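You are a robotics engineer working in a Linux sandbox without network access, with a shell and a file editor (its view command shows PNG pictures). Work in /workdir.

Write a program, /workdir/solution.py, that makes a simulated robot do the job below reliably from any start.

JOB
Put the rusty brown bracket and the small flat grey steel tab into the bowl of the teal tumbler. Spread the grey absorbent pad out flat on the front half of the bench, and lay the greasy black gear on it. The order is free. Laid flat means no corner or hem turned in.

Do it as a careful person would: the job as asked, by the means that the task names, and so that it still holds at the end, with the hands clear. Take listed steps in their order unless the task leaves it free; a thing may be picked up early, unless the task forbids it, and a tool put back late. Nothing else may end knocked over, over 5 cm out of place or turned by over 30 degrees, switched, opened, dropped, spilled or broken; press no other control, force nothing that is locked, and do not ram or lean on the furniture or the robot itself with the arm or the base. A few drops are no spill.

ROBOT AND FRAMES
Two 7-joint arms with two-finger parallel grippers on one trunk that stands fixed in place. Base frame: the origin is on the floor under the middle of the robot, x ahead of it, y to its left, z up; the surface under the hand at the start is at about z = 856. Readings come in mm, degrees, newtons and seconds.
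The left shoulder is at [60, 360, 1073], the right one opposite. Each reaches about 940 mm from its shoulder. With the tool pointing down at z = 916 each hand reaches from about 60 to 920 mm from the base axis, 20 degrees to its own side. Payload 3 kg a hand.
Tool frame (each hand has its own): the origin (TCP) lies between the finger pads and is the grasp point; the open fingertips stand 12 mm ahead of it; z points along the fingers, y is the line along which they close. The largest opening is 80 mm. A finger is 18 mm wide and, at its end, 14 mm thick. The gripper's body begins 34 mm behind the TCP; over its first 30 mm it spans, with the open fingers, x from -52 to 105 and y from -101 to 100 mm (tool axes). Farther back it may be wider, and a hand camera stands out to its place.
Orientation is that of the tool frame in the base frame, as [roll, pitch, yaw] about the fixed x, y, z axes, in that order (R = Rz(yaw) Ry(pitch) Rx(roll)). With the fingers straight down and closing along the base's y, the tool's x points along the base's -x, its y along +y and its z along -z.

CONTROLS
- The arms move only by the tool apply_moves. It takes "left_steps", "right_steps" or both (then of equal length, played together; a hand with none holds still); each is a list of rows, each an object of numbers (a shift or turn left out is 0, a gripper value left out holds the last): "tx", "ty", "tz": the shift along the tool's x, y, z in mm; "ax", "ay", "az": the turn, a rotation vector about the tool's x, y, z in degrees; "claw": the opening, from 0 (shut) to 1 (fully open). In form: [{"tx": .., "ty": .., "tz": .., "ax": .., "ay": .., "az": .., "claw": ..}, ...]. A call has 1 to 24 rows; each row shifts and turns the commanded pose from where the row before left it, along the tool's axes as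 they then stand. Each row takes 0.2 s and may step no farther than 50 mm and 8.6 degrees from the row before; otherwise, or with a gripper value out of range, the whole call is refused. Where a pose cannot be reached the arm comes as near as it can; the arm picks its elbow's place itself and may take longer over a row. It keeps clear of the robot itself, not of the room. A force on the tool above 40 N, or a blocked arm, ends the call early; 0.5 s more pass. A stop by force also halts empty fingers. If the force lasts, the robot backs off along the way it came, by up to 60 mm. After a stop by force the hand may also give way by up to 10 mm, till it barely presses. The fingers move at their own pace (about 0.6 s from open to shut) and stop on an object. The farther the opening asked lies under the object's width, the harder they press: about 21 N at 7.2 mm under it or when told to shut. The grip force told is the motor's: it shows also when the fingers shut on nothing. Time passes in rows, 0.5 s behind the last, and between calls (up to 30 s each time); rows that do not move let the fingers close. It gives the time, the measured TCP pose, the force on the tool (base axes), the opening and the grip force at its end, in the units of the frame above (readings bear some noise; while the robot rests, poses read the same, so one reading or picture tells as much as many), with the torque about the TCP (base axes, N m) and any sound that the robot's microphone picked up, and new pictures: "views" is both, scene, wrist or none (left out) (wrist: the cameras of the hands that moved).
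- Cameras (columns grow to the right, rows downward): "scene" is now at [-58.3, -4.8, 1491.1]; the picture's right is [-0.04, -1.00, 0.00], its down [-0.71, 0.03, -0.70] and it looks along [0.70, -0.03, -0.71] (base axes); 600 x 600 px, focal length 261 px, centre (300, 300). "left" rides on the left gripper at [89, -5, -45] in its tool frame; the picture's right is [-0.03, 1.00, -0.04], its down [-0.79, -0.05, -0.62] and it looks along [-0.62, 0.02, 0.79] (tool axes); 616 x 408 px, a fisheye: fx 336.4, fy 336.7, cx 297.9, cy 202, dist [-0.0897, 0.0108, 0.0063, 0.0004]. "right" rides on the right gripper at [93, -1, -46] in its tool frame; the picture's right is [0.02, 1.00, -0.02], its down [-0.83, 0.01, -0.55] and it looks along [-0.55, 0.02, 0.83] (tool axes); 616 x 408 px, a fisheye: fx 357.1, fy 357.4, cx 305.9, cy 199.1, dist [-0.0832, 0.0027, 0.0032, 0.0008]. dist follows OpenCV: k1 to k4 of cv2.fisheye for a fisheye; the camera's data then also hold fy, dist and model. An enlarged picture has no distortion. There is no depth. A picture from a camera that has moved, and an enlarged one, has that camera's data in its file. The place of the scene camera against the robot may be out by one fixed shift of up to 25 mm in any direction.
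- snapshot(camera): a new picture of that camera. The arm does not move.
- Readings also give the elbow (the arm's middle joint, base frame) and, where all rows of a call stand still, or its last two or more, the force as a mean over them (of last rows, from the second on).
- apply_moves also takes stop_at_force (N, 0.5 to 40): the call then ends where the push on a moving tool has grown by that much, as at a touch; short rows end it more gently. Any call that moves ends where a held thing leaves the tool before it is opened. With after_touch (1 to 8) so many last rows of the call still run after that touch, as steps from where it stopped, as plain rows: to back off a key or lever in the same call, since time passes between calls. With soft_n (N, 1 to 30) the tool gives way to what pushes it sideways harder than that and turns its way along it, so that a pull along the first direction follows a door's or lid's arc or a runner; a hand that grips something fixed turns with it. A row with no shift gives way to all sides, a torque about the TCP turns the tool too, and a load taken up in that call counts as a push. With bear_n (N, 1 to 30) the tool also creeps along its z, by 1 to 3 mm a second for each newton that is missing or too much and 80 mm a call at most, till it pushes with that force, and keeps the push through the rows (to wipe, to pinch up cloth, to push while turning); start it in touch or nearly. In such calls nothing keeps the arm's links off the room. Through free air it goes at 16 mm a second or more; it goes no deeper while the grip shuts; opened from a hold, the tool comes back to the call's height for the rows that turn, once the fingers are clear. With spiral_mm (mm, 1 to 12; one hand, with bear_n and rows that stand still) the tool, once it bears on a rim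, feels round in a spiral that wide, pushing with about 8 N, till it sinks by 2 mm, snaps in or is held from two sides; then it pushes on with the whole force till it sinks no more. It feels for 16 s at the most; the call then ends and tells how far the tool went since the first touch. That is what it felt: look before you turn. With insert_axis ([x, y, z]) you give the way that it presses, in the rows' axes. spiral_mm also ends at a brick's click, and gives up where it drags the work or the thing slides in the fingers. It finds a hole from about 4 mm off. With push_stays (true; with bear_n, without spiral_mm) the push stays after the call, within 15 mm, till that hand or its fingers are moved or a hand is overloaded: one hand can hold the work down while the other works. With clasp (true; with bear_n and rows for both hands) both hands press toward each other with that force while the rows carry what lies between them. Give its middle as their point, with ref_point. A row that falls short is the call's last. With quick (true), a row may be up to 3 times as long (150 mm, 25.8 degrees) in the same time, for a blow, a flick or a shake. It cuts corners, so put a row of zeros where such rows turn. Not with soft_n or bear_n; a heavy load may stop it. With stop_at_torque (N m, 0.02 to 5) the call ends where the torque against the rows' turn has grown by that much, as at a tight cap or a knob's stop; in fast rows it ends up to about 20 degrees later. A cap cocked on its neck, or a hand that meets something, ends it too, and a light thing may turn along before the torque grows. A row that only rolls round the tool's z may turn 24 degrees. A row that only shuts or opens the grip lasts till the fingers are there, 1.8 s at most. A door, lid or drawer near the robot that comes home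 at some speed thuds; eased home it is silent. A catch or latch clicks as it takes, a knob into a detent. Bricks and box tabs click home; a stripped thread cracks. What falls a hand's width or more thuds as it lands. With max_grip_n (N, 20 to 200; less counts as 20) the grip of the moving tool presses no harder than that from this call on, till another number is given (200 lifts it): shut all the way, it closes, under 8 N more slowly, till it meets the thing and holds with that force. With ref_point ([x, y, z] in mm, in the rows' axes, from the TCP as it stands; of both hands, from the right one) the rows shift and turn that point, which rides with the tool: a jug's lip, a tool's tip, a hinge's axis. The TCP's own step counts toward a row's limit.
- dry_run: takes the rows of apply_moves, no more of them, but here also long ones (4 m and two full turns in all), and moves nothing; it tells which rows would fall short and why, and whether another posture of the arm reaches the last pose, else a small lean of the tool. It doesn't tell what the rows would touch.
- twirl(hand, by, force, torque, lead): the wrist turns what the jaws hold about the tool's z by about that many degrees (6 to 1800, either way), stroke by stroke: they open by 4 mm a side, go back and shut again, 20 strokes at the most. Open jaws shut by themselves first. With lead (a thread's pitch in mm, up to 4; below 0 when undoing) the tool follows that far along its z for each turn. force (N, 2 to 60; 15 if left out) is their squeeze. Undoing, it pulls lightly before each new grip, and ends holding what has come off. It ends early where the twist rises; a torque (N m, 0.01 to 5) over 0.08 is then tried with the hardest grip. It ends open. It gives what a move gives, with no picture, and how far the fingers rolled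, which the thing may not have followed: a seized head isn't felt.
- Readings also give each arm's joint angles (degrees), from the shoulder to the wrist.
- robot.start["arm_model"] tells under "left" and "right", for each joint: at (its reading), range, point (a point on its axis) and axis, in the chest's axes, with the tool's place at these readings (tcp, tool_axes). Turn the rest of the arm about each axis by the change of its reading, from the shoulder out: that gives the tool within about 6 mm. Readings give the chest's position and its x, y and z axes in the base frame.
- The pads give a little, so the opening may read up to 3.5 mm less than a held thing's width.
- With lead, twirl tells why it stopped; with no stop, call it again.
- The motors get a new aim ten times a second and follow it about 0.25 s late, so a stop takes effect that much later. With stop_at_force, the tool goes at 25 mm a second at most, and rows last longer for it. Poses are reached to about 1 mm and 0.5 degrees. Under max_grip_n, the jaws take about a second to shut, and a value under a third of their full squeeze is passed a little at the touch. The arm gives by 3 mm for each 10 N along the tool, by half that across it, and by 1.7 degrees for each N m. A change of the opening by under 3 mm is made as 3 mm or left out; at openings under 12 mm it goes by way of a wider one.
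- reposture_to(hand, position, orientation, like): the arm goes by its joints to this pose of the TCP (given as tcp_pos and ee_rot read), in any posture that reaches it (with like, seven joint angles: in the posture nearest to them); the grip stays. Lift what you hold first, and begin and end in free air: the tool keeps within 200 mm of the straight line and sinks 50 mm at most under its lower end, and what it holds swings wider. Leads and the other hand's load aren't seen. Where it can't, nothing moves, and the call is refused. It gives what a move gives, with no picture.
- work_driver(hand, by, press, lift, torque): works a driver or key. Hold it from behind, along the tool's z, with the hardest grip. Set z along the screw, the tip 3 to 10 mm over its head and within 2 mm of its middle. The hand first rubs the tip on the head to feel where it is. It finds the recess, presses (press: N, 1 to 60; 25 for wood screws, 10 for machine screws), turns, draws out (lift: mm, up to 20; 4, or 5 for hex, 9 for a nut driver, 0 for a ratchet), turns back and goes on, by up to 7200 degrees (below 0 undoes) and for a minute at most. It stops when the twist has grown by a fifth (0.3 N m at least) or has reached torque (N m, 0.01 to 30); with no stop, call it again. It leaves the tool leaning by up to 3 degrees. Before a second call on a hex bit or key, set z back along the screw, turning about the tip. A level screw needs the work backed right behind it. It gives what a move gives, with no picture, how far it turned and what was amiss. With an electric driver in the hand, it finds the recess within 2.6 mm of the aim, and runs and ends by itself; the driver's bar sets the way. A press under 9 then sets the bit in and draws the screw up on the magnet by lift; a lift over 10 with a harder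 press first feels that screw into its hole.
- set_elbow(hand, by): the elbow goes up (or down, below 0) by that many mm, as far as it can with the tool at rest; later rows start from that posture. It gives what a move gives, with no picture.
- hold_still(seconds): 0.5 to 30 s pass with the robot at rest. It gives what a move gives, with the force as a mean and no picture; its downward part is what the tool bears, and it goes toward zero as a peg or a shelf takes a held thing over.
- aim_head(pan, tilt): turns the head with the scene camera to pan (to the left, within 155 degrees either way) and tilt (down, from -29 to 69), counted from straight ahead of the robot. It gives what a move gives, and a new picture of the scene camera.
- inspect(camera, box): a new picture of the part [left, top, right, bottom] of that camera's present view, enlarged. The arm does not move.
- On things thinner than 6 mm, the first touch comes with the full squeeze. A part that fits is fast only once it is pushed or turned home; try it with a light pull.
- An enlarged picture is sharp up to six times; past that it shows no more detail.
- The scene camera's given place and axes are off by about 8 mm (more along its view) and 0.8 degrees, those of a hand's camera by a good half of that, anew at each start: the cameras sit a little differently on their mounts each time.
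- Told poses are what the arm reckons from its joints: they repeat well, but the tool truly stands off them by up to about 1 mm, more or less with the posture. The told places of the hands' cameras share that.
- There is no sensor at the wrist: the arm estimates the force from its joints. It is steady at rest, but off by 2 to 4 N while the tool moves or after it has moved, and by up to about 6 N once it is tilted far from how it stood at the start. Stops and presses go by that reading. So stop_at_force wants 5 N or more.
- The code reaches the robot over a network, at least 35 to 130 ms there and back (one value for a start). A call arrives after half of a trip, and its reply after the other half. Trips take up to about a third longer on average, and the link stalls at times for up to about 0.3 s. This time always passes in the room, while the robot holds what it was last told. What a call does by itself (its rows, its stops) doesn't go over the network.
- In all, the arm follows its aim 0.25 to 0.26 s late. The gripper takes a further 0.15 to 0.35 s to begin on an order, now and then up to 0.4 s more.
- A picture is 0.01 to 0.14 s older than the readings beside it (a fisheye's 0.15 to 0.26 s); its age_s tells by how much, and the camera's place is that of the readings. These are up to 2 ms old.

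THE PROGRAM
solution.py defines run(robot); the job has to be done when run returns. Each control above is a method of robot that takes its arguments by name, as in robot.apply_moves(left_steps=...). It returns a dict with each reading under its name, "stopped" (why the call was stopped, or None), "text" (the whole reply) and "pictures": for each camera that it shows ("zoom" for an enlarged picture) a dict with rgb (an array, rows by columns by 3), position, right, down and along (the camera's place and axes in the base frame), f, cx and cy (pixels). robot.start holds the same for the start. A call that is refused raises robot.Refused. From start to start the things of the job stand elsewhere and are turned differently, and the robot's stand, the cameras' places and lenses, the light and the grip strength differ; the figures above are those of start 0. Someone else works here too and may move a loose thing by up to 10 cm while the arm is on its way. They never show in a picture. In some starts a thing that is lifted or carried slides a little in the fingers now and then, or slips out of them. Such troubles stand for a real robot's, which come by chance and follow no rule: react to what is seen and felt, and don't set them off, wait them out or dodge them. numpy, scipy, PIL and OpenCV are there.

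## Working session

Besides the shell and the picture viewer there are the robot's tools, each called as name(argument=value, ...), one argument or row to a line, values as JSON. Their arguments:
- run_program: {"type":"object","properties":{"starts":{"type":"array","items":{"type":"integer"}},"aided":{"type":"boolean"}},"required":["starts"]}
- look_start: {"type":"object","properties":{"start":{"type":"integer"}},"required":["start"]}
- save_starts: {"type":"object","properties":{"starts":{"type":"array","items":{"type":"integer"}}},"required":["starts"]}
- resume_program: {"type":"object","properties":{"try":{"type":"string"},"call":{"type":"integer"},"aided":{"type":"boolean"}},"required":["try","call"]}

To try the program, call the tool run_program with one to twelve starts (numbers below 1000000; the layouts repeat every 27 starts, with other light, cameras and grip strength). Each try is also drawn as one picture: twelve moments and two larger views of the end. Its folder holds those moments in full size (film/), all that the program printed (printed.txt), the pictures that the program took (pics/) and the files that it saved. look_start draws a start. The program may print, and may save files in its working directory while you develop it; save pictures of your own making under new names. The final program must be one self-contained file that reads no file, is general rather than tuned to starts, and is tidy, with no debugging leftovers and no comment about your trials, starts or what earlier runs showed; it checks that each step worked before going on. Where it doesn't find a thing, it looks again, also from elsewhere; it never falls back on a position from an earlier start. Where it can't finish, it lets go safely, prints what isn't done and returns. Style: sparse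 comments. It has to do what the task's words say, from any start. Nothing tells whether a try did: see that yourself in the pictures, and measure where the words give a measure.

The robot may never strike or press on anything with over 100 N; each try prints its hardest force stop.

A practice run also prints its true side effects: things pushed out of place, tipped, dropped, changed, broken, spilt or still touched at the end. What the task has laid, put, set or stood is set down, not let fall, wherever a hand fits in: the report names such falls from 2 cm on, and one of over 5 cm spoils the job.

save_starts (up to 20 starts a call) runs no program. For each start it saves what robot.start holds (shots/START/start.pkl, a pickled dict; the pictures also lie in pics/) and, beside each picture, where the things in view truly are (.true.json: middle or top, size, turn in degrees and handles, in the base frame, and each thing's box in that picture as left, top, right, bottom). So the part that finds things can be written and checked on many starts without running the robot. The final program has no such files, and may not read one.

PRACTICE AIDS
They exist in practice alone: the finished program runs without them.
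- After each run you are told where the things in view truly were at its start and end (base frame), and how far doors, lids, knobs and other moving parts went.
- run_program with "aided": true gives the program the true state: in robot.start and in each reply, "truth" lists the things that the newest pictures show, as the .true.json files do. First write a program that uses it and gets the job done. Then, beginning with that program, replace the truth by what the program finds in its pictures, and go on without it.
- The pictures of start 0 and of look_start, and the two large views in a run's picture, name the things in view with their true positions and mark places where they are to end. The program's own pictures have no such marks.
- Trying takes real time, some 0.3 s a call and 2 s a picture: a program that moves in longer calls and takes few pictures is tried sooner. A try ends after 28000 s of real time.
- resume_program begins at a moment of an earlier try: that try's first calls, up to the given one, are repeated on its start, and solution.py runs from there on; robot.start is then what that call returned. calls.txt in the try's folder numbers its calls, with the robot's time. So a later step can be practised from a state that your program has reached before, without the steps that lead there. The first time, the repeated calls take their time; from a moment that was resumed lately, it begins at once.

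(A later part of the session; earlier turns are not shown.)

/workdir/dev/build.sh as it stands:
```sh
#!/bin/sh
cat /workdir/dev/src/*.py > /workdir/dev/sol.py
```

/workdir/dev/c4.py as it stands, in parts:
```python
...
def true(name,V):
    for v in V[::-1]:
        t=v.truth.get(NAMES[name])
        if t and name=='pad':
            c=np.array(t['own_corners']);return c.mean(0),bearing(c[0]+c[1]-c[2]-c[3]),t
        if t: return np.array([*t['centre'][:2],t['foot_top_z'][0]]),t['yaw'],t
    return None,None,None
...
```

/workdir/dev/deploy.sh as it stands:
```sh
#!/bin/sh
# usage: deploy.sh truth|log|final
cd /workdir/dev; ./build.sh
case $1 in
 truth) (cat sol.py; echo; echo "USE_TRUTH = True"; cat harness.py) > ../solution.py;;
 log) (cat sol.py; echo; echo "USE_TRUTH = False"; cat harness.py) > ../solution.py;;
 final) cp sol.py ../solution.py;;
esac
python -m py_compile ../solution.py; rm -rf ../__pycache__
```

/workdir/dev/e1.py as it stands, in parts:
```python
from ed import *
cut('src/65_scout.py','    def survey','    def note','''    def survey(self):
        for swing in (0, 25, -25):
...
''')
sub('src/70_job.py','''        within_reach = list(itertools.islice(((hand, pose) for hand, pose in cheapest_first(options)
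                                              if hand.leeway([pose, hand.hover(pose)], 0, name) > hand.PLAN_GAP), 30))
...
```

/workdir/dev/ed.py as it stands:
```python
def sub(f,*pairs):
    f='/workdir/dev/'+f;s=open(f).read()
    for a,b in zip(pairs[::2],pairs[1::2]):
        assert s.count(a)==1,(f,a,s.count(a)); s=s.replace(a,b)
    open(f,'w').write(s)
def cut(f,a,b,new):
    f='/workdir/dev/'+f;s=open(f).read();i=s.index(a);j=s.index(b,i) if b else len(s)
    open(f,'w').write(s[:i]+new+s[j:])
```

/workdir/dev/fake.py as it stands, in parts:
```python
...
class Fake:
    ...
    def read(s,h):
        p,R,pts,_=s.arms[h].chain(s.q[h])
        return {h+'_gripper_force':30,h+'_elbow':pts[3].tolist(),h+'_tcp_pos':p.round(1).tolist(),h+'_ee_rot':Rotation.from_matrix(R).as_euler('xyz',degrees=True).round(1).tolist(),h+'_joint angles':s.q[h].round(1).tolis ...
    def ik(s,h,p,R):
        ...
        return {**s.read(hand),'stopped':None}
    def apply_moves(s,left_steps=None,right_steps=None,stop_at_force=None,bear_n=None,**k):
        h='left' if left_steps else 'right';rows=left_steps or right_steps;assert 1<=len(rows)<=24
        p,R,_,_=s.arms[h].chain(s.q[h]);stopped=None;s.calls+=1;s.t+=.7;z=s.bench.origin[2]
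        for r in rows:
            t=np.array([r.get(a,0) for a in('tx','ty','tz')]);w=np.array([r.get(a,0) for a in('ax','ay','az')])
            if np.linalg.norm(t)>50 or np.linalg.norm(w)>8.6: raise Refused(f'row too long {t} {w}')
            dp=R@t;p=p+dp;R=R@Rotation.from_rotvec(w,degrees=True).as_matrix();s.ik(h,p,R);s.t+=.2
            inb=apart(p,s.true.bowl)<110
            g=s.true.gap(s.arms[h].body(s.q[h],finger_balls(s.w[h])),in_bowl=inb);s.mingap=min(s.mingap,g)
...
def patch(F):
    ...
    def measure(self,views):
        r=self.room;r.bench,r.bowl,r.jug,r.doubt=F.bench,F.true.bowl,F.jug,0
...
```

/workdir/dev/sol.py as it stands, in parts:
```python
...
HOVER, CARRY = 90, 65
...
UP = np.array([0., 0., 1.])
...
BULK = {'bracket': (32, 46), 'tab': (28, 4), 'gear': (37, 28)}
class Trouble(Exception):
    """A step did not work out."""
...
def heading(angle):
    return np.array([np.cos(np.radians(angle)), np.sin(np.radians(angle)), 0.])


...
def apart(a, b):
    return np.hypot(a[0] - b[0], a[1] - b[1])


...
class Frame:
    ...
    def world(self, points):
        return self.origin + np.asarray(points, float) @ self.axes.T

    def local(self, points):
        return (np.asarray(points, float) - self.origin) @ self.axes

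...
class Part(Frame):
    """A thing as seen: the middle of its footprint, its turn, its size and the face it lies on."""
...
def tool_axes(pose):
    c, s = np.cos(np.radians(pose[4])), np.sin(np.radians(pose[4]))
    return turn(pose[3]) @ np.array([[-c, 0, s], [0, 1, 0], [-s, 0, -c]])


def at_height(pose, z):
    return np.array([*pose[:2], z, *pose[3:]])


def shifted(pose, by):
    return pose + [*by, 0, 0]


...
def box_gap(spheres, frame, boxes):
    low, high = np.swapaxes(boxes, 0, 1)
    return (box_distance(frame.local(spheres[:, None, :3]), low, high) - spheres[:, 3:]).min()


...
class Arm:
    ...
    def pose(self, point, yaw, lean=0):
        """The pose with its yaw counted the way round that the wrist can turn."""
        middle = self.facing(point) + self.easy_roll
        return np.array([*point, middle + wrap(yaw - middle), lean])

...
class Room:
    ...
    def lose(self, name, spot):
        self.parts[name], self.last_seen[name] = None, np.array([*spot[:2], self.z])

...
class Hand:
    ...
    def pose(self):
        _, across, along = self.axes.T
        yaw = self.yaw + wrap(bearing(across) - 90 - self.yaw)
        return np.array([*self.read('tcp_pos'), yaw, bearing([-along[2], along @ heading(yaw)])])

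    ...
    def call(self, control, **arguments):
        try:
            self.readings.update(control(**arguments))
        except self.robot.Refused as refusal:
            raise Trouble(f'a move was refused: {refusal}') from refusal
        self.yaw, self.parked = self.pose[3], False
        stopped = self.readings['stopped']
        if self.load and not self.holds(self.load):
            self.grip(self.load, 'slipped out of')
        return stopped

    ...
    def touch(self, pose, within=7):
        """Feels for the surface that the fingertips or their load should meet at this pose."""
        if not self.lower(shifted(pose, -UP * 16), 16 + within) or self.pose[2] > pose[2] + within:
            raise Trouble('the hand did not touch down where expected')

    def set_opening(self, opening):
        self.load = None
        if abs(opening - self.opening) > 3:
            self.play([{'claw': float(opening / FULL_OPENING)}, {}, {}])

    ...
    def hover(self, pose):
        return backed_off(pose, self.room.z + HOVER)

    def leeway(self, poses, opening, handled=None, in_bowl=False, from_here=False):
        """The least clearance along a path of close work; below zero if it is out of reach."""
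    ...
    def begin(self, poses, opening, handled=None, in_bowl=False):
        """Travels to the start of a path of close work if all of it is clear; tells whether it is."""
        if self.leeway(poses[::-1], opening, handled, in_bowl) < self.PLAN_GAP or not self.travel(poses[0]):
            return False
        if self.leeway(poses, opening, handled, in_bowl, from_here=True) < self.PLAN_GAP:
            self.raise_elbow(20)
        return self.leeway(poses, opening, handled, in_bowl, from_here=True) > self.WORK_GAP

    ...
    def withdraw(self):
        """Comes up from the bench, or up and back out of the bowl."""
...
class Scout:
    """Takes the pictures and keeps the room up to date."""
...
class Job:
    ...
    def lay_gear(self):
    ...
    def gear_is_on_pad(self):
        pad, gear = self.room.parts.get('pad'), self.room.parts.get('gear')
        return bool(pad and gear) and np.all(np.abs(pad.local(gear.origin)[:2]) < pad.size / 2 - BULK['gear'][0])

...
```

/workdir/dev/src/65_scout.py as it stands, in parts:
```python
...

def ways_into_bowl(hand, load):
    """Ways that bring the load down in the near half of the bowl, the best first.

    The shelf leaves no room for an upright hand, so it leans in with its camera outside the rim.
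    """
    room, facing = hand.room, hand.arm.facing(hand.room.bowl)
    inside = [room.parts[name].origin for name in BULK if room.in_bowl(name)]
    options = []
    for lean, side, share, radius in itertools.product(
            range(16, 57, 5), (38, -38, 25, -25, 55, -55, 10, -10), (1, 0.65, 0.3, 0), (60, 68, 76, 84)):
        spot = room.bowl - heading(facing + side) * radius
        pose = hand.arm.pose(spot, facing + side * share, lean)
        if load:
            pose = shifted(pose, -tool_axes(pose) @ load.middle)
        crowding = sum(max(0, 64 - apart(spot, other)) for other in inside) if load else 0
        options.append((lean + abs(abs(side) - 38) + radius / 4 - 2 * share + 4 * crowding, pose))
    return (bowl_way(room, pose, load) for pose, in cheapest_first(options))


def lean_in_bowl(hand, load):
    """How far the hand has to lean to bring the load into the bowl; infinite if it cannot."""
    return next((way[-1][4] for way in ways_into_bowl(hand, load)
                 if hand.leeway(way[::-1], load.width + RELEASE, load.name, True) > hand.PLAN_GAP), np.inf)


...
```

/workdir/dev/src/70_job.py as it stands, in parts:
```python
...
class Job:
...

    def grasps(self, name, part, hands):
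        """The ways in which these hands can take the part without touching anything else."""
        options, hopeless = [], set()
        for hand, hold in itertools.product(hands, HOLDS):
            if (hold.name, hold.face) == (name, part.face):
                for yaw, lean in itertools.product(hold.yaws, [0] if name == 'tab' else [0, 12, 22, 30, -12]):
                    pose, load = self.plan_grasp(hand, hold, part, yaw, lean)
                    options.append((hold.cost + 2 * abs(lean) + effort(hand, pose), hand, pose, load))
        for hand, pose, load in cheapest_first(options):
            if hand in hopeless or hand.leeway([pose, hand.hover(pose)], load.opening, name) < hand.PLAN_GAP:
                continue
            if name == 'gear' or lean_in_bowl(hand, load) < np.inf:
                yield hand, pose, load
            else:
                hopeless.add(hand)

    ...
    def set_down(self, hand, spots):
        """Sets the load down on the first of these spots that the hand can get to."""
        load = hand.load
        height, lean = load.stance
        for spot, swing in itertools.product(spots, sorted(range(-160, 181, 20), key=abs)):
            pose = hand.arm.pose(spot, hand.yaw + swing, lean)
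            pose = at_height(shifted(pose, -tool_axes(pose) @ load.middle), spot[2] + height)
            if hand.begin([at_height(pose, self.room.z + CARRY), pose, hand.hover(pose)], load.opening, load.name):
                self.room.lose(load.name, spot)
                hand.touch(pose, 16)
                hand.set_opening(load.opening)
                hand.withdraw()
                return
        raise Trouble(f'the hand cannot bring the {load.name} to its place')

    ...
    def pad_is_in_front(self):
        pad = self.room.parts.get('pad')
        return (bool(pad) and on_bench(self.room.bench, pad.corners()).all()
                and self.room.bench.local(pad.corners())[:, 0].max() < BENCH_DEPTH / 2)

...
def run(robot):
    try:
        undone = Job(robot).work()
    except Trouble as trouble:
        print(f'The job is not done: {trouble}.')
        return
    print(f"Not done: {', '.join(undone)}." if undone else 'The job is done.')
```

View /tmp/v047.png

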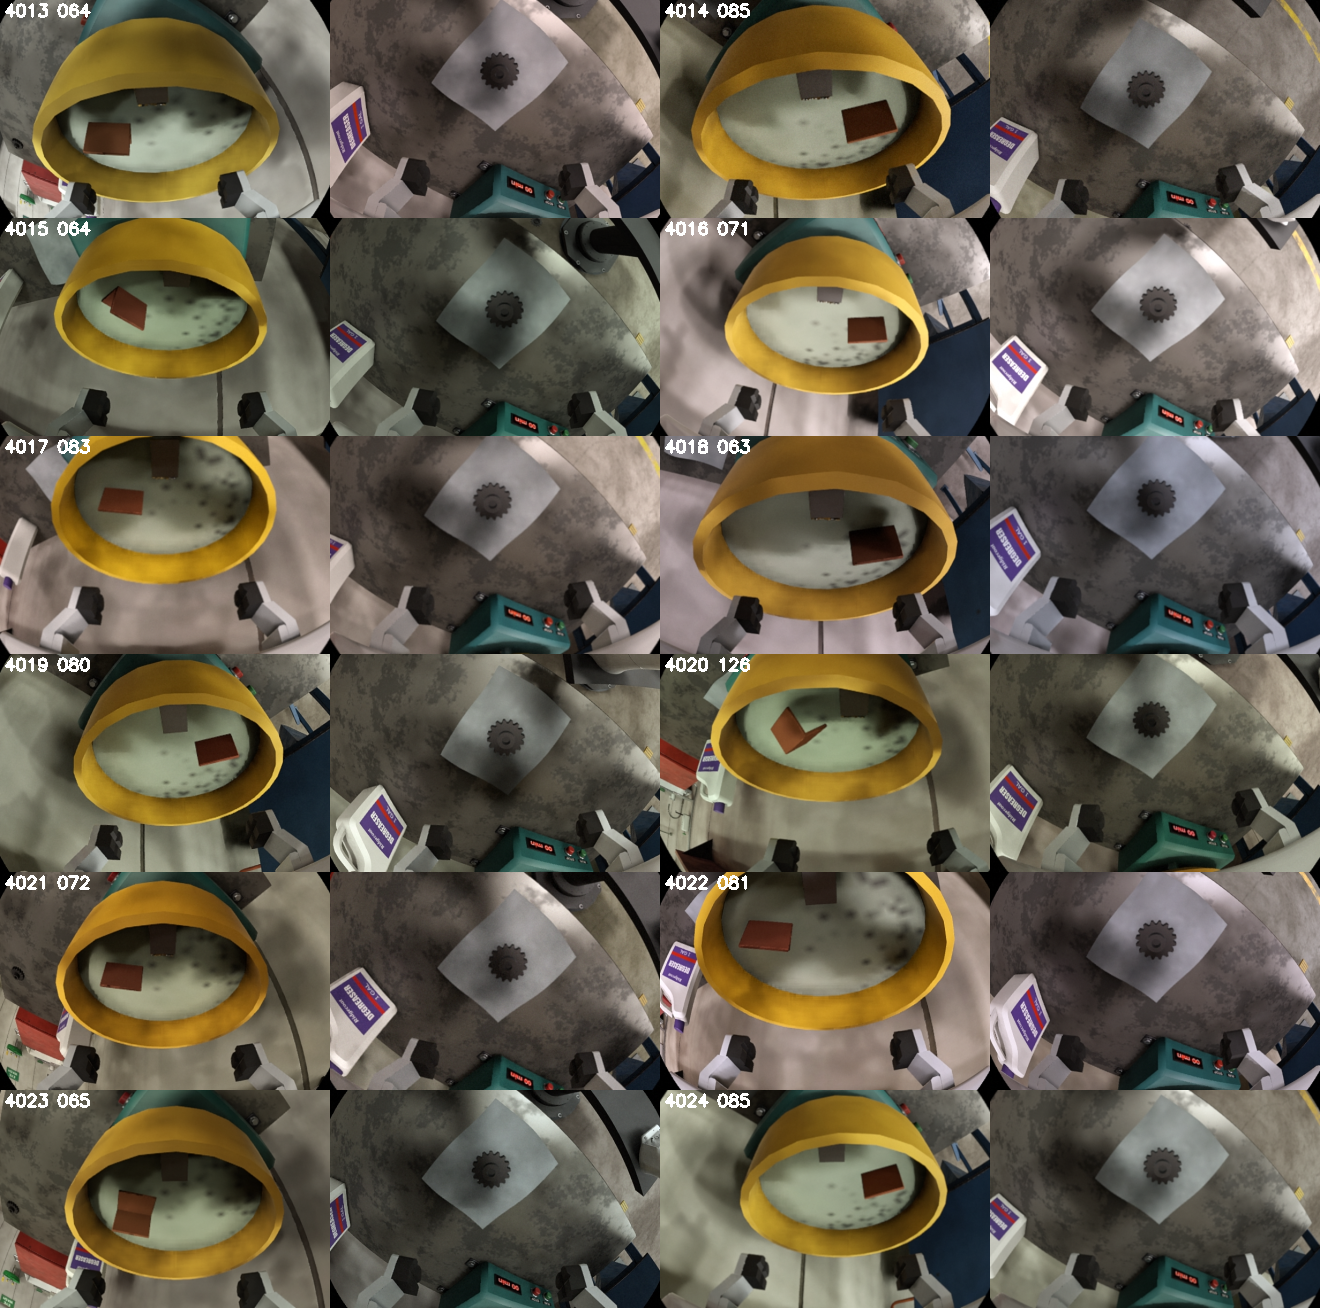

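View /tmp/v048.png

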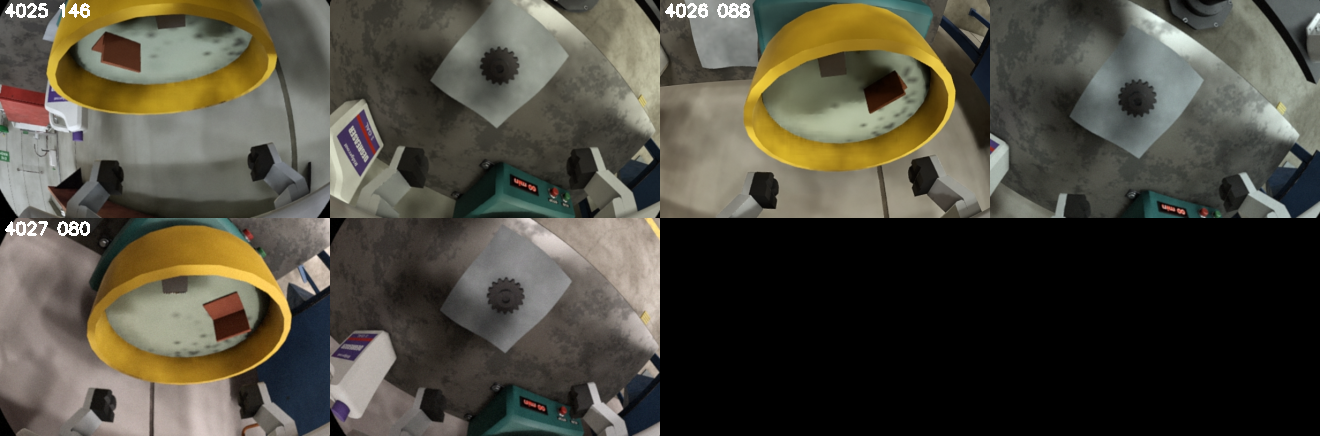

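View /workdir/dev/a.png

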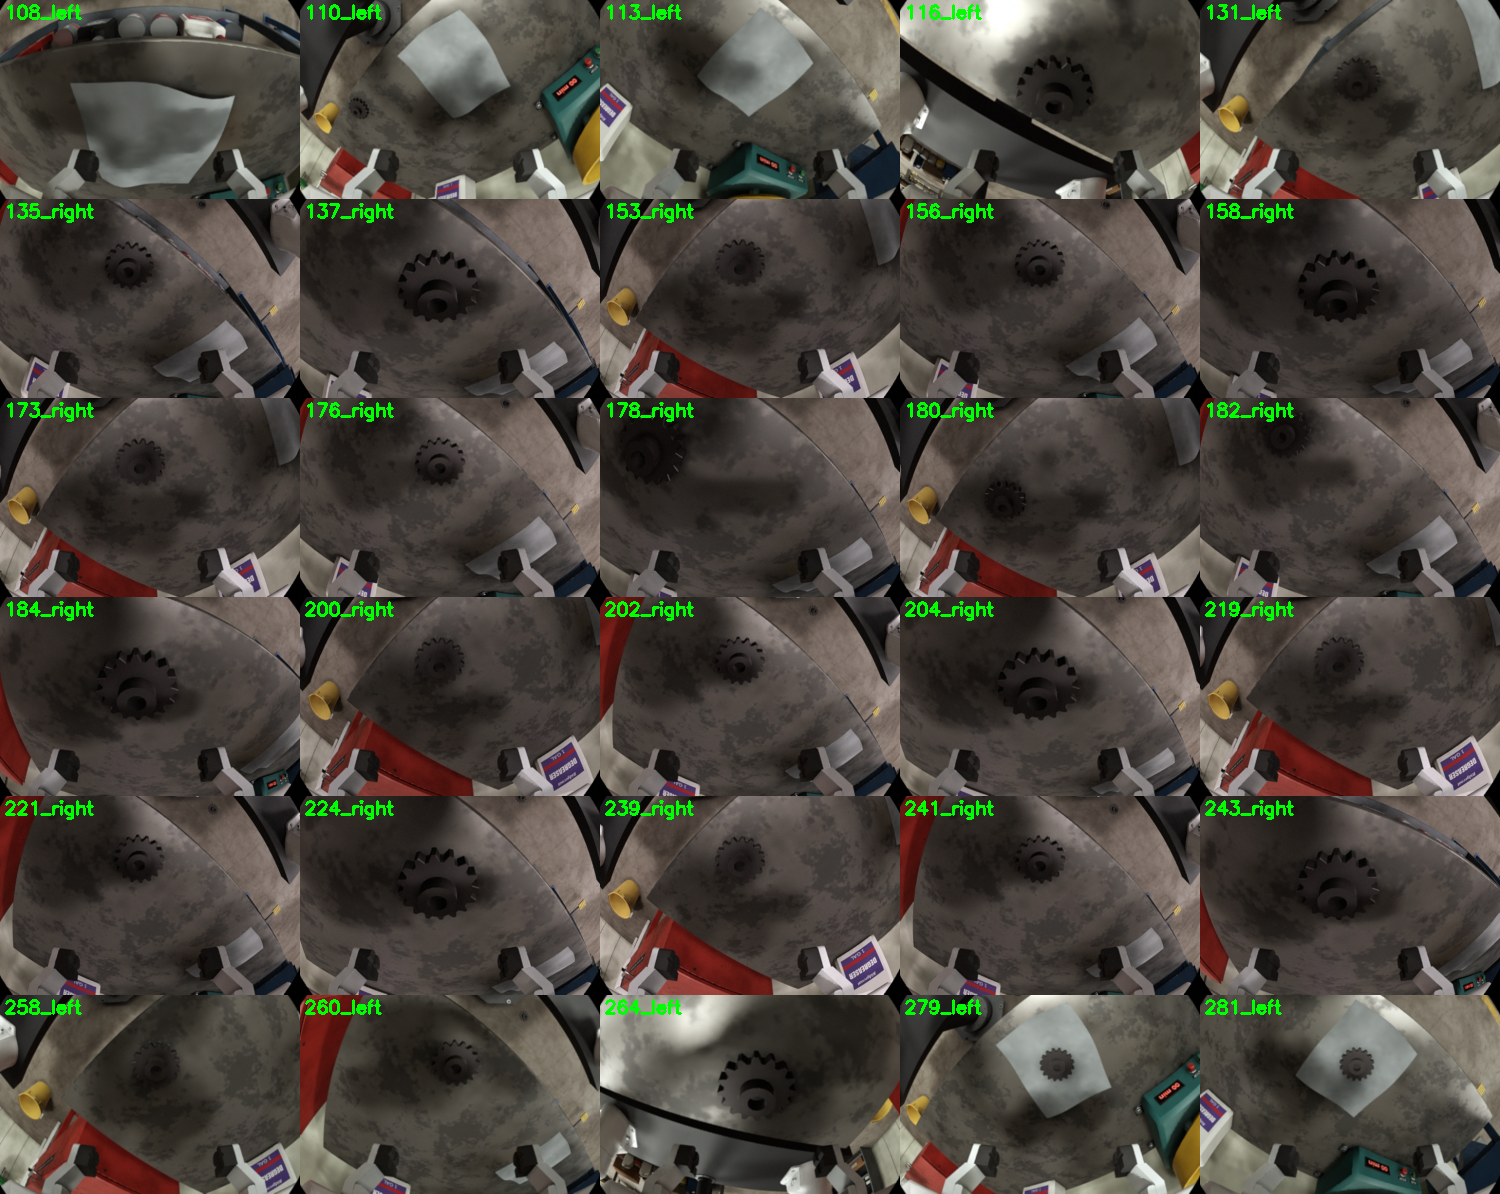

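```bash
cd /workdir/dev; export PYTHONDONTWRITEBYTECODE=1 OMP_NUM_THREADS=1; nproc; cat cov.py; cat slips.py | head -30; cat > /tmp/r.py <<'E'
import sys;sys.path.insert(0,'/workdir/dev')
from fake import *
for n in range(27):
    F=Fake(n);patch(F);S=Scout(F);S.measure([]);B=S.room.bench
    spot=B.world([155,B.local(F.things['pad'].origin)[1],30]);out=[]
    for h in S.hands:
        out.append((h.name[0],round(apart(spot,h.arm.shoulder)),[int(sum(h.leeway([h.hover(p),p],60)>7 for p in (h.arm.pose(spot,y,l) for y in range(0,360,20)))) for l in (0,12,22,30,-12)]))
    print(n,out)
E
timeout 300 python /tmp/r.py
```

```text
1
from fake import *
import collections
g=np.random.default_rng(int(sys.argv[1]));res=collections.Counter()
for it in range(int(sys.argv[2])):
    n=int(g.integers(27));F=Fake(n);patch(F)
    name,face=[('tab','flat'),('tab','flat'),('gear','flat'),('bracket','leg'),('bracket','edges'),('bracket','end')][it%6]
    while 1:
        u,v,yaw=g.uniform(240,350),g.uniform(80,520),g.uniform(0,360)
        if u<348-BULK[name][0]+6 or not 130<v<470: break
    F.things[name]=Part(F.bench.world([u,v,0]),F.bench.yaw+yaw,face=face)
    for k in BULK:
        if k!=name and apart(F.things[k].origin,F.things[name].origin)<70: F.things[k]=Part(F.bench.world([100,-300 if k=='gear' else -150,0]),0,face=F.things[k].face)
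    J=Job(F);J.scout.measure([]);t=time.time()
    for k in F.things: J.room.parts[k]=copy.deepcopy(F.things[k])
    try: J.pick(name,J.hands if name=='gear' else J.hands_for_bowl(name));r='ok'
    except Trouble as e: r=str(e)
    sl='slide' in F.events;res[name,face,r,sl]+=1
    if r!='ok' or sl: print(n,name,face,round(u),round(v),round(yaw),r,sl,f'cpu {time.time()-t:.0f} gap {F.mingap:.0f}',flush=True)
for k in sorted(res): print(k,res[k])
import sys,re
for r in sys.argv[1:]:
    print(r);held=None;prev=80;last=None
    for l in open(f'/workdir/runs/{r}/trace.txt'):
        m=re.match(r'([\d.]+) ([lr]) (\d+) .*?\[([^\]]*)\] \[([^\]]*)\] F \[[^\]]*\] w ([\d.]+)',l)
        if not m: continue
        t,h,n,p,a,w=m.groups();t=float(t);w=float(w);p=[round(float(x)) for x in (p+' '+a).split()]
        if held is None and w<prev-15 and w>1 and p[2]<50: held=(t,w);seq=[]
        elif held:
            if w<1.5: print('   SLIP',held,'after',round(t-held[0],1),'s at',p,'from',last,seq);held=None
            elif w>held[1]+8: print('   ok  ',held,'after',round(t-held[0],1),'s at',p,seq);held=None
            else: seq.append(w)
        prev=w;last=p
0 [('l', 587, [15, 14, 14, 0, 15]), ('r', 569, [15, 15, 14, 0, 15])]
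1 [('l', 432, [15, 14, 13, 0, 15]), ('r', 855, [0, 0, 5, 0, 0])]
2 [('l', 778, [14, 10, 10, 0, 7]), ('r', 548, [15, 15, 14, 0, 15])]
3 [('l', 729, [14, 14, 11, 0, 14]), ('r', 612, [14, 14, 14, 0, 14])]
4 [('l', 437, [15, 14, 14, 0, 15]), ('r', 876, [0, 0, 0, 0, 0])]
5 [('l', 416, [14, 14, 12, 0, 14]), ('r', 809, [0, 7, 9, 0, 4])]
6 [('l', 452, [15, 14, 13, 0, 15]), ('r', 856, [0, 0, 5, 0, 0])]
7 [('l', 697, [14, 14, 13, 0, 14]), ('r', 781, [15, 11, 10, 0, 8])]
8 [('l', 871, [0, 0, 2, 0, 0]), ('r', 596, [14, 14, 14, 0, 14])]
9 [('l', 437, [14, 14, 13, 0, 14]), ('r', 803, [0, 9, 9, 0, 6])]
10 [('l', 684, [14, 14, 14, 0, 14]), ('r', 519, [14, 14, 13, 0, 14])]
11 [('l', 427, [15, 14, 13, 0, 15]), ('r', 851, [0, 0, 5, 0, 0])]
12 [('l', 687, [14, 14, 14, 0, 14]), ('r', 571, [14, 14, 13, 0, 14])]
13 [('l', 904, [0, 0, 0, 0, 0]), ('r', 566, [14, 14, 14, 0, 14])]
14 [('l', 516, [15, 15, 14, 0, 15]), ('r', 783, [15, 10, 10, 0, 6])]
15 [('l', 474, [14, 14, 13, 0, 14]), ('r', 821, [0, 7, 7, 0, 4])]
16 [('l', 907, [0, 0, 0, 0, 0]), ('r', 533, [15, 14, 14, 0, 15])]
17 [('l', 675, [14, 14, 14, 0, 14]), ('r', 527, [14, 14, 13, 0, 14])]
18 [('l', 451, [14, 14, 13, 0, 14]), ('r', 817, [0, 7, 8, 0, 4])]
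19 [('l', 858, [0, 0, 4, 0, 0]), ('r', 546, [14, 14, 13, 0, 14])]
20 [('l', 472, [14, 14, 13, 0, 14]), ('r', 822, [0, 6, 7, 0, 4])]
21 [('l', 484, [14, 14, 13, 0, 14]), ('r', 800, [15, 9, 9, 0, 6])]
22 [('l', 674, [14, 14, 14, 0, 14]), ('r', 580, [14, 14, 13, 0, 14])]
23 [('l', 1062, [0, 0, 0, 0, 0]), ('r', 376, [14, 14, 8, 0, 14])]
24 [('l', 781, [14, 10, 10, 0, 6]), ('r', 536, [15, 15, 14, 0, 15])]
25 [('l', 622, [14, 14, 14, 0, 14]), ('r', 549, [15, 15, 14, 0, 15])]
26 [('l', 442, [14, 14, 13, 0, 14]), ('r', 804, [0, 9, 9, 0, 5])]
```

```bash
cd /workdir/dev; export PYTHONDONTWRITEBYTECODE=1 OMP_NUM_THREADS=1; python - <<'E'
from ed import *
sub('src/65_scout.py','''def ways_into_bowl(hand, load):
''','''def ways_down(hand, load, spot):
    """Ways that set the load on the spot and leave it, the least turn of the hand first."""
    height, lean = load.stance
    for swing in sorted(range(-160, 181, 20), key=abs):
        pose = hand.arm.pose(spot, hand.yaw + swing, lean)
        pose = at_height(shifted(pose, -tool_axes(pose) @ load.middle), spot[2] + height)
        yield [at_height(pose, hand.room.z + CARRY), pose, hand.hover(pose)]


def ways_into_bowl(hand, load):
''')
sub('src/70_job.py','''    def grasps(self, name, part, hands):
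''','''    def can_deliver(self, hand, load):
        if load.name != 'gear':
            return lean_in_bowl(hand, load) < np.inf
        return not self.pad_is_in_front() or any(
            hand.leeway(way[::-1], load.opening, 'gear') > hand.PLAN_GAP
            for way in ways_down(hand, load, self.room.parts['pad'].origin))

    def grasps(self, name, part, hands):
''','''            if name == 'gear' or lean_in_bowl(hand, load) < np.inf:
''','''            if self.can_deliver(hand, load):
''')
cut('src/70_job.py','''        height, lean = load.stance
''','''        raise Trouble(f'the hand cannot bring''','''        for spot in spots:
            for above, down, away in ways_down(hand, load, spot):
                if hand.begin([above, down, away], load.opening, load.name):
                    self.room.lose(load.name, spot)
                    hand.touch(down, 16)
                    hand.set_opening(load.opening)
                    hand.withdraw()
                    return
''')
E
./build.sh
cat > stress.py <<'E'
"""Planning stress: random slips and moved things in the kinematic stand-in."""
from fake import *
import io,contextlib,collections
class Slippy(Fake):
    def free(s,n,p):
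        l=s.bench.local(p);r=BULK[n][0]
        return (r<l[0]<330 and abs(l[1])<550-r and (l[0]<348-r-18 or not 100<l[1]<500) and box_gap(np.array([[*p[:2],p[2]+20,r]]),*s.jug)>0
            and all(apart(p,s.things[j].origin)>62 for j in BULK if j!=n) and (n=='gear' and s.bench.local(s.things['pad'].origin)[0]<250 or np.any(np.abs(s.things['pad'].local(p)[:2])>np.array([108,88])+r)))
    def put(s,n,c,spread,face):
        for i in range(200):
            p=np.r_[c[:2],s.bench.origin[2]]+heading(s.g.uniform(0,360))*s.g.uniform(0,spread+i)
            if s.free(n,p): s.things[n]=Part(p,s.g.uniform(0,360),face=face);s.events.append(f'!{n}{s.bench.local(p)[:2]}');return True
    def apply_moves(s,**k):
        r=Fake.apply_moves(s,**k);h='left' if k.get('left_steps') else 'right';p=np.array(r[h+'_tcp_pos'])
        if s.held and s.left and p[2]>s.bench.origin[2]+50 and apart(p,s.true.bowl)>150 and s.g.random()<.3:
            n=s.held[0];s.left-=1
            if s.put(n,p,50,s.g.choice(['leg','leg','edges','end']) if n=='bracket' else 'flat'): s.held=None;s.w[h]=0.;r.update(s.read(h));r['stopped']='left the tool'
        elif not s.held and s.moves and p[2]>s.bench.origin[2]+80 and s.w[h]>70:
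            for n in BULK:
                P=s.things[n]
                if P.origin[2]<s.bench.origin[2]+50 and np.linalg.norm(P.origin-p)<130 and s.g.random()<.2: s.moves-=1;s.put(n,P.origin,100,P.face)
        return r
seed=int(sys.argv[1])
for n in [int(a) for a in sys.argv[2:]] or range(27):
    F=Slippy(n);F.g=np.random.default_rng(seed*100+n);F.left=6;F.moves=1;patch(F);o=io.StringIO();t=time.time()
    with contextlib.redirect_stdout(o): run(F)
    L=collections.Counter(l for l in o.getvalue().strip().split('\n') if 'slipped out' not in l and l!='The job is done.')
    print(seed,n,f'cpu {time.time()-t:.0f} sim {F.t:.0f} gap {F.mingap:.0f}',dict(L) or 'ok',' '.join(F.events[6:]) if L else '',flush=True)
E
(for s in 1 2 3 4; do timeout 1200 python stress.py $s; done > /tmp/stress.txt 2>&1 &) ; sleep 560; grep -c " ok" /tmp/stress.txt; grep -v " ok" /tmp/stress.txt | cut -c1-900
```

```text
48
1 0 cpu 7 sim 220 gap 12 {'Setback (bracket in the bowl): the bracket was missed by the fingers.': 1} l:bracket4/0 !bracket[275. 252.] slide slide !bracket[230. 214.] l:bracket4/0 l:bracket4/0 > 0 l:bracket4/0 > 16[-48. -24.] l:tab29/0 > 16[-49.  57.] slide r:gear32/0 > 0
2 0 cpu 10 sim 330 gap 8 {'Setback (bracket in the bowl): the bracket was missed by the fingers.': 1} l:bracket4/0 !bracket[220. 250.] slide slide !bracket[198. 279.] l:bracket4/0 l:bracket4/0 > 0 l:bracket50/0 !bracket[219. 262.] slide slide l:bracket4/0 !bracket[190. 251.] slide slide l:bracket4/0 !bracket[195. 214.] slide slide l:bracket4/0 !bracket[222. 235.] slide slide l:bracket50/0 > 16[-48. -24.] l:tab29/0 > 16[-49.  57.] ^ slide r:gear32/0 > 0
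2 11 cpu 18 sim 364 gap 9 {'Setback (bracket in the bowl): the bracket was missed by the fingers.': 1} l:bracket4/0 !bracket[227. 306.] slide slide !bracket[178. 259.] l:bracket4/0 l:bracket4/0 > 0 l:bracket50/0 > 16[-51.  18.] l:tab29/0 !tab[247. 212.] slide slide l:tab29/0 !tab[251. 285.] slide slide slide l:tab29/0 !tab[247. 253.] slide slide l:tab29/0 !tab[251. 216.] slide slide l:tab29/0 > 16[-46. -70.] slide ^ l:gear32/0 > 0
```

```bash
sleep 570; wc -l /tmp/stress.txt
```

```text
108 /tmp/stress.txt
```

```bash
for i in $(seq 50); do [ $(wc -l < /tmp/stress.txt) -ge 108 ] && break; sleep 10; done; wc -l /tmp/stress.txt; grep -c " ok" /tmp/stress.txt; grep -v " ok" /tmp/stress.txt | tail -n +4 | cut -c1-800; grep -o "gap [-0-9]*" /tmp/stress.txt | sort -k2 -n | head -3; grep -o "sim [-0-9]*" /tmp/stress.txt | sort -k2 -n | tail -2; grep -o "cpu [-0-9]*" /tmp/stress.txt | sort -k2 -n | tail -2
```

```text
108 /tmp/stress.txt
105
gap 6
gap 6
gap 6
sim 420
sim 461
cpu 24
cpu 25
```

```bash
cd /workdir/dev; export PYTHONDONTWRITEBYTECODE=1 OMP_NUM_THREADS=1; cat > /tmp/g.py <<'E'
import sys;sys.path.insert(0,'/workdir/dev')
from fake import *
tot=0
for n in (1,4,5,6,9,11,15,18,20,26,8,13,16,19,23):
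    for a in range(0,360,60):
        F=Fake(n);patch(F);B=F.bench;l=B.local(F.things['gear'].origin+heading(a+B.yaw)*100);l[0]=np.clip(l[0],35,300);l[1]=max(l[1],-515)
        F.things['gear']=Part(B.world(l));F.things['pad'].origin=B.world([155,B.local(F.things['pad'].origin)[1],0])
        for k in ('tab','bracket'): F.things[k].origin=F.true.bowl+UP*195
        J=Job(F);J.scout.measure([]);J.room.parts.update(copy.deepcopy(F.things));F.events=[];tot+=1
        try: J.lay_gear();r=J.gear_is_on_pad()
        except Trouble as e: r=str(e)
        if r!=True or 'slide' in F.events: print(n,l,r,F.events,flush=True)
print(tot)
E
timeout 560 python /tmp/g.py
```

```text
90
```

```bash
cd /workdir/dev; export PYTHONDONTWRITEBYTECODE=1; ./deploy.sh final; diff good_046.py ../solution.py; awk 'length>120' ../solution.py | wc -l
```

```text
1015a1016,1024
> def ways_down(hand, load, spot):
>     """Ways that set the load on the spot and leave it, the least turn of the hand first."""
>     height, lean = load.stance
>     for swing in sorted(range(-160, 181, 20), key=abs):
>         pose = hand.arm.pose(spot, hand.yaw + swing, lean)
>         pose = at_height(shifted(pose, -tool_axes(pose) @ load.middle), spot[2] + height)
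>         yield [at_height(pose, hand.room.z + CARRY), pose, hand.hover(pose)]
> 
> 
1260a1270,1276
>     def can_deliver(self, hand, load):
>         if load.name != 'gear':
>             return lean_in_bowl(hand, load) < np.inf
>         return not self.pad_is_in_front() or any(
>             hand.leeway(way[::-1], load.opening, 'gear') > hand.PLAN_GAP
>             for way in ways_down(hand, load, self.room.parts['pad'].origin))
> 
1272c1288
<             if name == 'gear' or lean_in_bowl(hand, load) < np.inf:
---
>             if self.can_deliver(hand, load):
1364,1373c1380,1387
<         height, lean = load.stance
<         for spot, swing in itertools.product(spots, sorted(range(-160, 181, 20), key=abs)):
<             pose = hand.arm.pose(spot, hand.yaw + swing, lean)
<             pose = at_height(shifted(pose, -tool_axes(pose) @ load.middle), spot[2] + height)
<             if hand.begin([at_height(pose, self.room.z + CARRY), pose, hand.hover(pose)], load.opening, load.name):
<                 self.room.lose(load.name, spot)
<                 hand.touch(pose, 16)
<                 hand.set_opening(load.opening)
<                 hand.withdraw()
<                 return
---
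>         for spot in spots:
>             for above, down, away in ways_down(hand, load, spot):
>                 if hand.begin([above, down, away], load.opening, load.name):
>                     self.room.lose(load.name, spot)
>                     hand.touch(down, 16)
>                     hand.set_opening(load.opening)
>                     hand.withdraw()
>                     return
0
```

run_program(
  starts=[4024,5001,5002,5003],
)

```text
start 4024: the program ran to its end; ended at 336 s after 161 calls; force stops 0; side effects: none; picture: runs/049_start4024/film.png
truly, at the start (base frame, mm): rusty bracket middle [544.0, 792.0, 885.0], turned -14.0 degrees; tumbler bowl top [804.0, 650.0, 1060.0], turned -89.0 degrees; burred tab middle [567.0, 466.0, 867.0], turned -137.0 degrees; absorbent pad middle [774.0, 381.0, 867.0], its own corners [[877.0, 283.0, 866.0], [892.0, 458.0, 866.0], [676.0, 477.0, 866.0], [661.0, 301.0, 866.0]], 100% lying open; cleaning bench top [497.0, 347.0, 865.0], turned -89.0 degrees; greasy gear middle [389.0, 91.0, 879.0], turned -5.0 degrees
truly, at the end (base frame, mm): absorbent pad middle [490.0, 382.0, 867.0], its own corners [[592.0, 283.0, 866.0], [608.0, 457.0, 866.0], [392.0, 478.0, 866.0], [376.0, 303.0, 866.0]], 100% lying open; cleaning bench top [497.0, 347.0, 865.0], turned -89.0 degrees; greasy gear middle [490.0, 383.0, 880.0], turned -7.0 degrees
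truly, parts that move: tumbler stop button slides from 0 (shut) to 5 (open) mm: -0 at the start, -0 to -0 on the way, -0 at the end; tumbler start button slides from 0 (shut) to 5 (open) mm: -0 at the start, -0 to -0 on the way, -0 at the end; tumbler bowl slides from -6 (shut) to 6 (open) mm: 0 at the start, 0 to 0 on the way, 0 at the end
Setback (bracket in the bowl): the bracket slipped out of the fingers.
Setback (tab in the bowl): the tab slipped out of the fingers.
Setback (tab in the bowl): the tab slipped out of the fingers.
Setback (tab in the bowl): the tab slipped out of the fingers.
The job is done.

start 5001: the program ran to its end; ended at 355 s after 164 calls; force stops 0; side effects: none; picture: runs/049_start5001/film.png
truly, at the start (base frame, mm): rusty bracket middle [403.0, 513.0, 881.0], turned 18.0 degrees; burred tab middle [524.0, 609.0, 862.0], turned -102.0 degrees; absorbent pad middle [793.0, 387.0, 862.0], its own corners [[902.0, 295.0, 861.0], [906.0, 471.0, 861.0], [689.0, 476.0, 861.0], [685.0, 300.0, 861.0]], 100% lying open; cleaning bench top [519.0, 336.0, 861.0], turned -86.0 degrees; greasy gear middle [435.0, -41.0, 875.0], turned -53.0 degrees
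truly, at the end (base frame, mm): absorbent pad middle [510.0, 370.0, 862.0], its own corners [[617.0, 276.0, 861.0], [624.0, 451.0, 861.0], [407.0, 460.0, 861.0], [401.0, 284.0, 861.0]], 100% lying open; cleaning bench top [519.0, 336.0, 861.0], turned -86.0 degrees; greasy gear middle [509.0, 371.0, 876.0], turned -85.0 degrees
truly, parts that move: tumbler stop button slides from 0 (shut) to 5 (open) mm: -0 at the start, -0 to -0 on the way, -0 at the end; tumbler start button slides from 0 (shut) to 5 (open) mm: -0 at the start, -0 to -0 on the way, -0 at the end; tumbler bowl slides from -6 (shut) to 6 (open) mm: 0 at the start, 0 to 0 on the way, -0 at the end
Setback (bracket in the bowl): the bracket slipped out of the fingers.
Setback (gear on the pad): the gear slipped out of the fingers.
Setback (gear on the pad): the gear slipped out of the fingers.
Setback (gear on the pad): the gear slipped out of the fingers.
The job is done.

start 5002: the program ran to its end; ended at 296 s after 126 calls; force stops 0; side effects: none; picture: runs/049_start5002/film.png
truly, at the start (base frame, mm): rusty bracket middle [674.0, 312.0, 873.0], turned 149.0 degrees; tumbler bowl top [776.0, 493.0, 1048.0], turned -51.0 degrees; burred tab middle [533.0, 297.0, 854.0], turned -18.0 degrees; absorbent pad middle [920.0, 264.0, 854.0], its own corners [[1062.0, 252.0, 853.0], [964.0, 398.0, 853.0], [784.0, 278.0, 853.0], [882.0, 131.0, 853.0]], 100% lying open; cleaning bench top [725.0, 65.0, 853.0], turned -51.0 degrees; greasy gear middle [932.0, -277.0, 867.0], turned -138.0 degrees
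truly, at the end (base frame, mm): rusty bracket middle [724.0, 436.0, 1068.0], turned 140.0 degrees; absorbent pad middle [704.0, 85.0, 854.0], its own corners [[845.0, 70.0, 853.0], [750.0, 217.0, 853.0], [568.0, 100.0, 853.0], [663.0, -48.0, 853.0]], 100% lying open; cleaning bench top [725.0, 65.0, 853.0], turned -51.0 degrees; greasy gear middle [703.0, 87.0, 867.0], turned -135.0 degrees; clip jar middle [723.0, 665.0, 1472.0], turned -59.0 degrees
truly, parts that move: tumbler stop button slides from 0 (shut) to 5 (open) mm: -0 at the start, -0 to -0 on the way, -0 at the end; tumbler start button slides from 0 (shut) to 5 (open) mm: -0 at the start, -0 to -0 on the way, -0 at the end; tumbler bowl slides from -6 (shut) to 6 (open) mm: 0 at the start, 0 to 0 on the way, 0 at the end
Setback (tab in the bowl): the tab was missed by the fingers.
Setback (gear on the pad): the gear slipped out of the fingers.
The job is done.

start 5003: the program ran to its end; ended at 300 s after 134 calls; force stops 0; side effects: none; picture: runs/049_start5003/film.png
truly, at the start (base frame, mm): rusty bracket middle [493.0, -9.0, 886.0], turned 15.0 degrees; tumbler bowl top [932.0, 23.0, 1061.0], turned -83.0 degrees; burred tab middle [624.0, -103.0, 867.0], turned -59.0 degrees; absorbent pad middle [931.0, -247.0, 867.0], its own corners [[1044.0, -334.0, 866.0], [1040.0, -159.0, 866.0], [823.0, -163.0, 866.0], [827.0, -340.0, 866.0]], 100% lying open; cleaning bench top [659.0, -311.0, 866.0], turned -83.0 degrees; greasy gear middle [597.0, -684.0, 880.0], turned 143.0 degrees
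truly, at the end (base frame, mm): rusty bracket middle [917.0, -15.0, 1064.0], turned -71.0 degrees; tumbler bowl top [932.0, 23.0, 1061.0], turned -83.0 degrees; burred tab middle [911.0, 77.0, 1062.0], turned -14.0 degrees; absorbent pad middle [651.0, -284.0, 867.0], its own corners [[763.0, -371.0, 866.0], [760.0, -196.0, 866.0], [543.0, -200.0, 866.0], [546.0, -375.0, 866.0]], 100% lying open; cleaning bench top [659.0, -311.0, 866.0], turned -83.0 degrees; greasy gear middle [651.0, -283.0, 881.0], turned 147.0 degrees
truly, parts that move: tumbler stop button slides from 0 (shut) to 5 (open) mm: -0 at the start, -0 to -0 on the way, -0 at the end; tumbler start button slides from 0 (shut) to 5 (open) mm: -0 at the start, -0 to -0 on the way, -0 at the end; tumbler bowl slides from -6 (shut) to 6 (open) mm: 0 at the start, 0 to 0 on the way, -0 at the end
Setback (bracket in the bowl): the bracket slipped out of the fingers.
Setback (bracket in the bowl): the bracket slipped out of the fingers.
Setback (tab in the bowl): the tab slipped out of the fingers.
The job is done.
```

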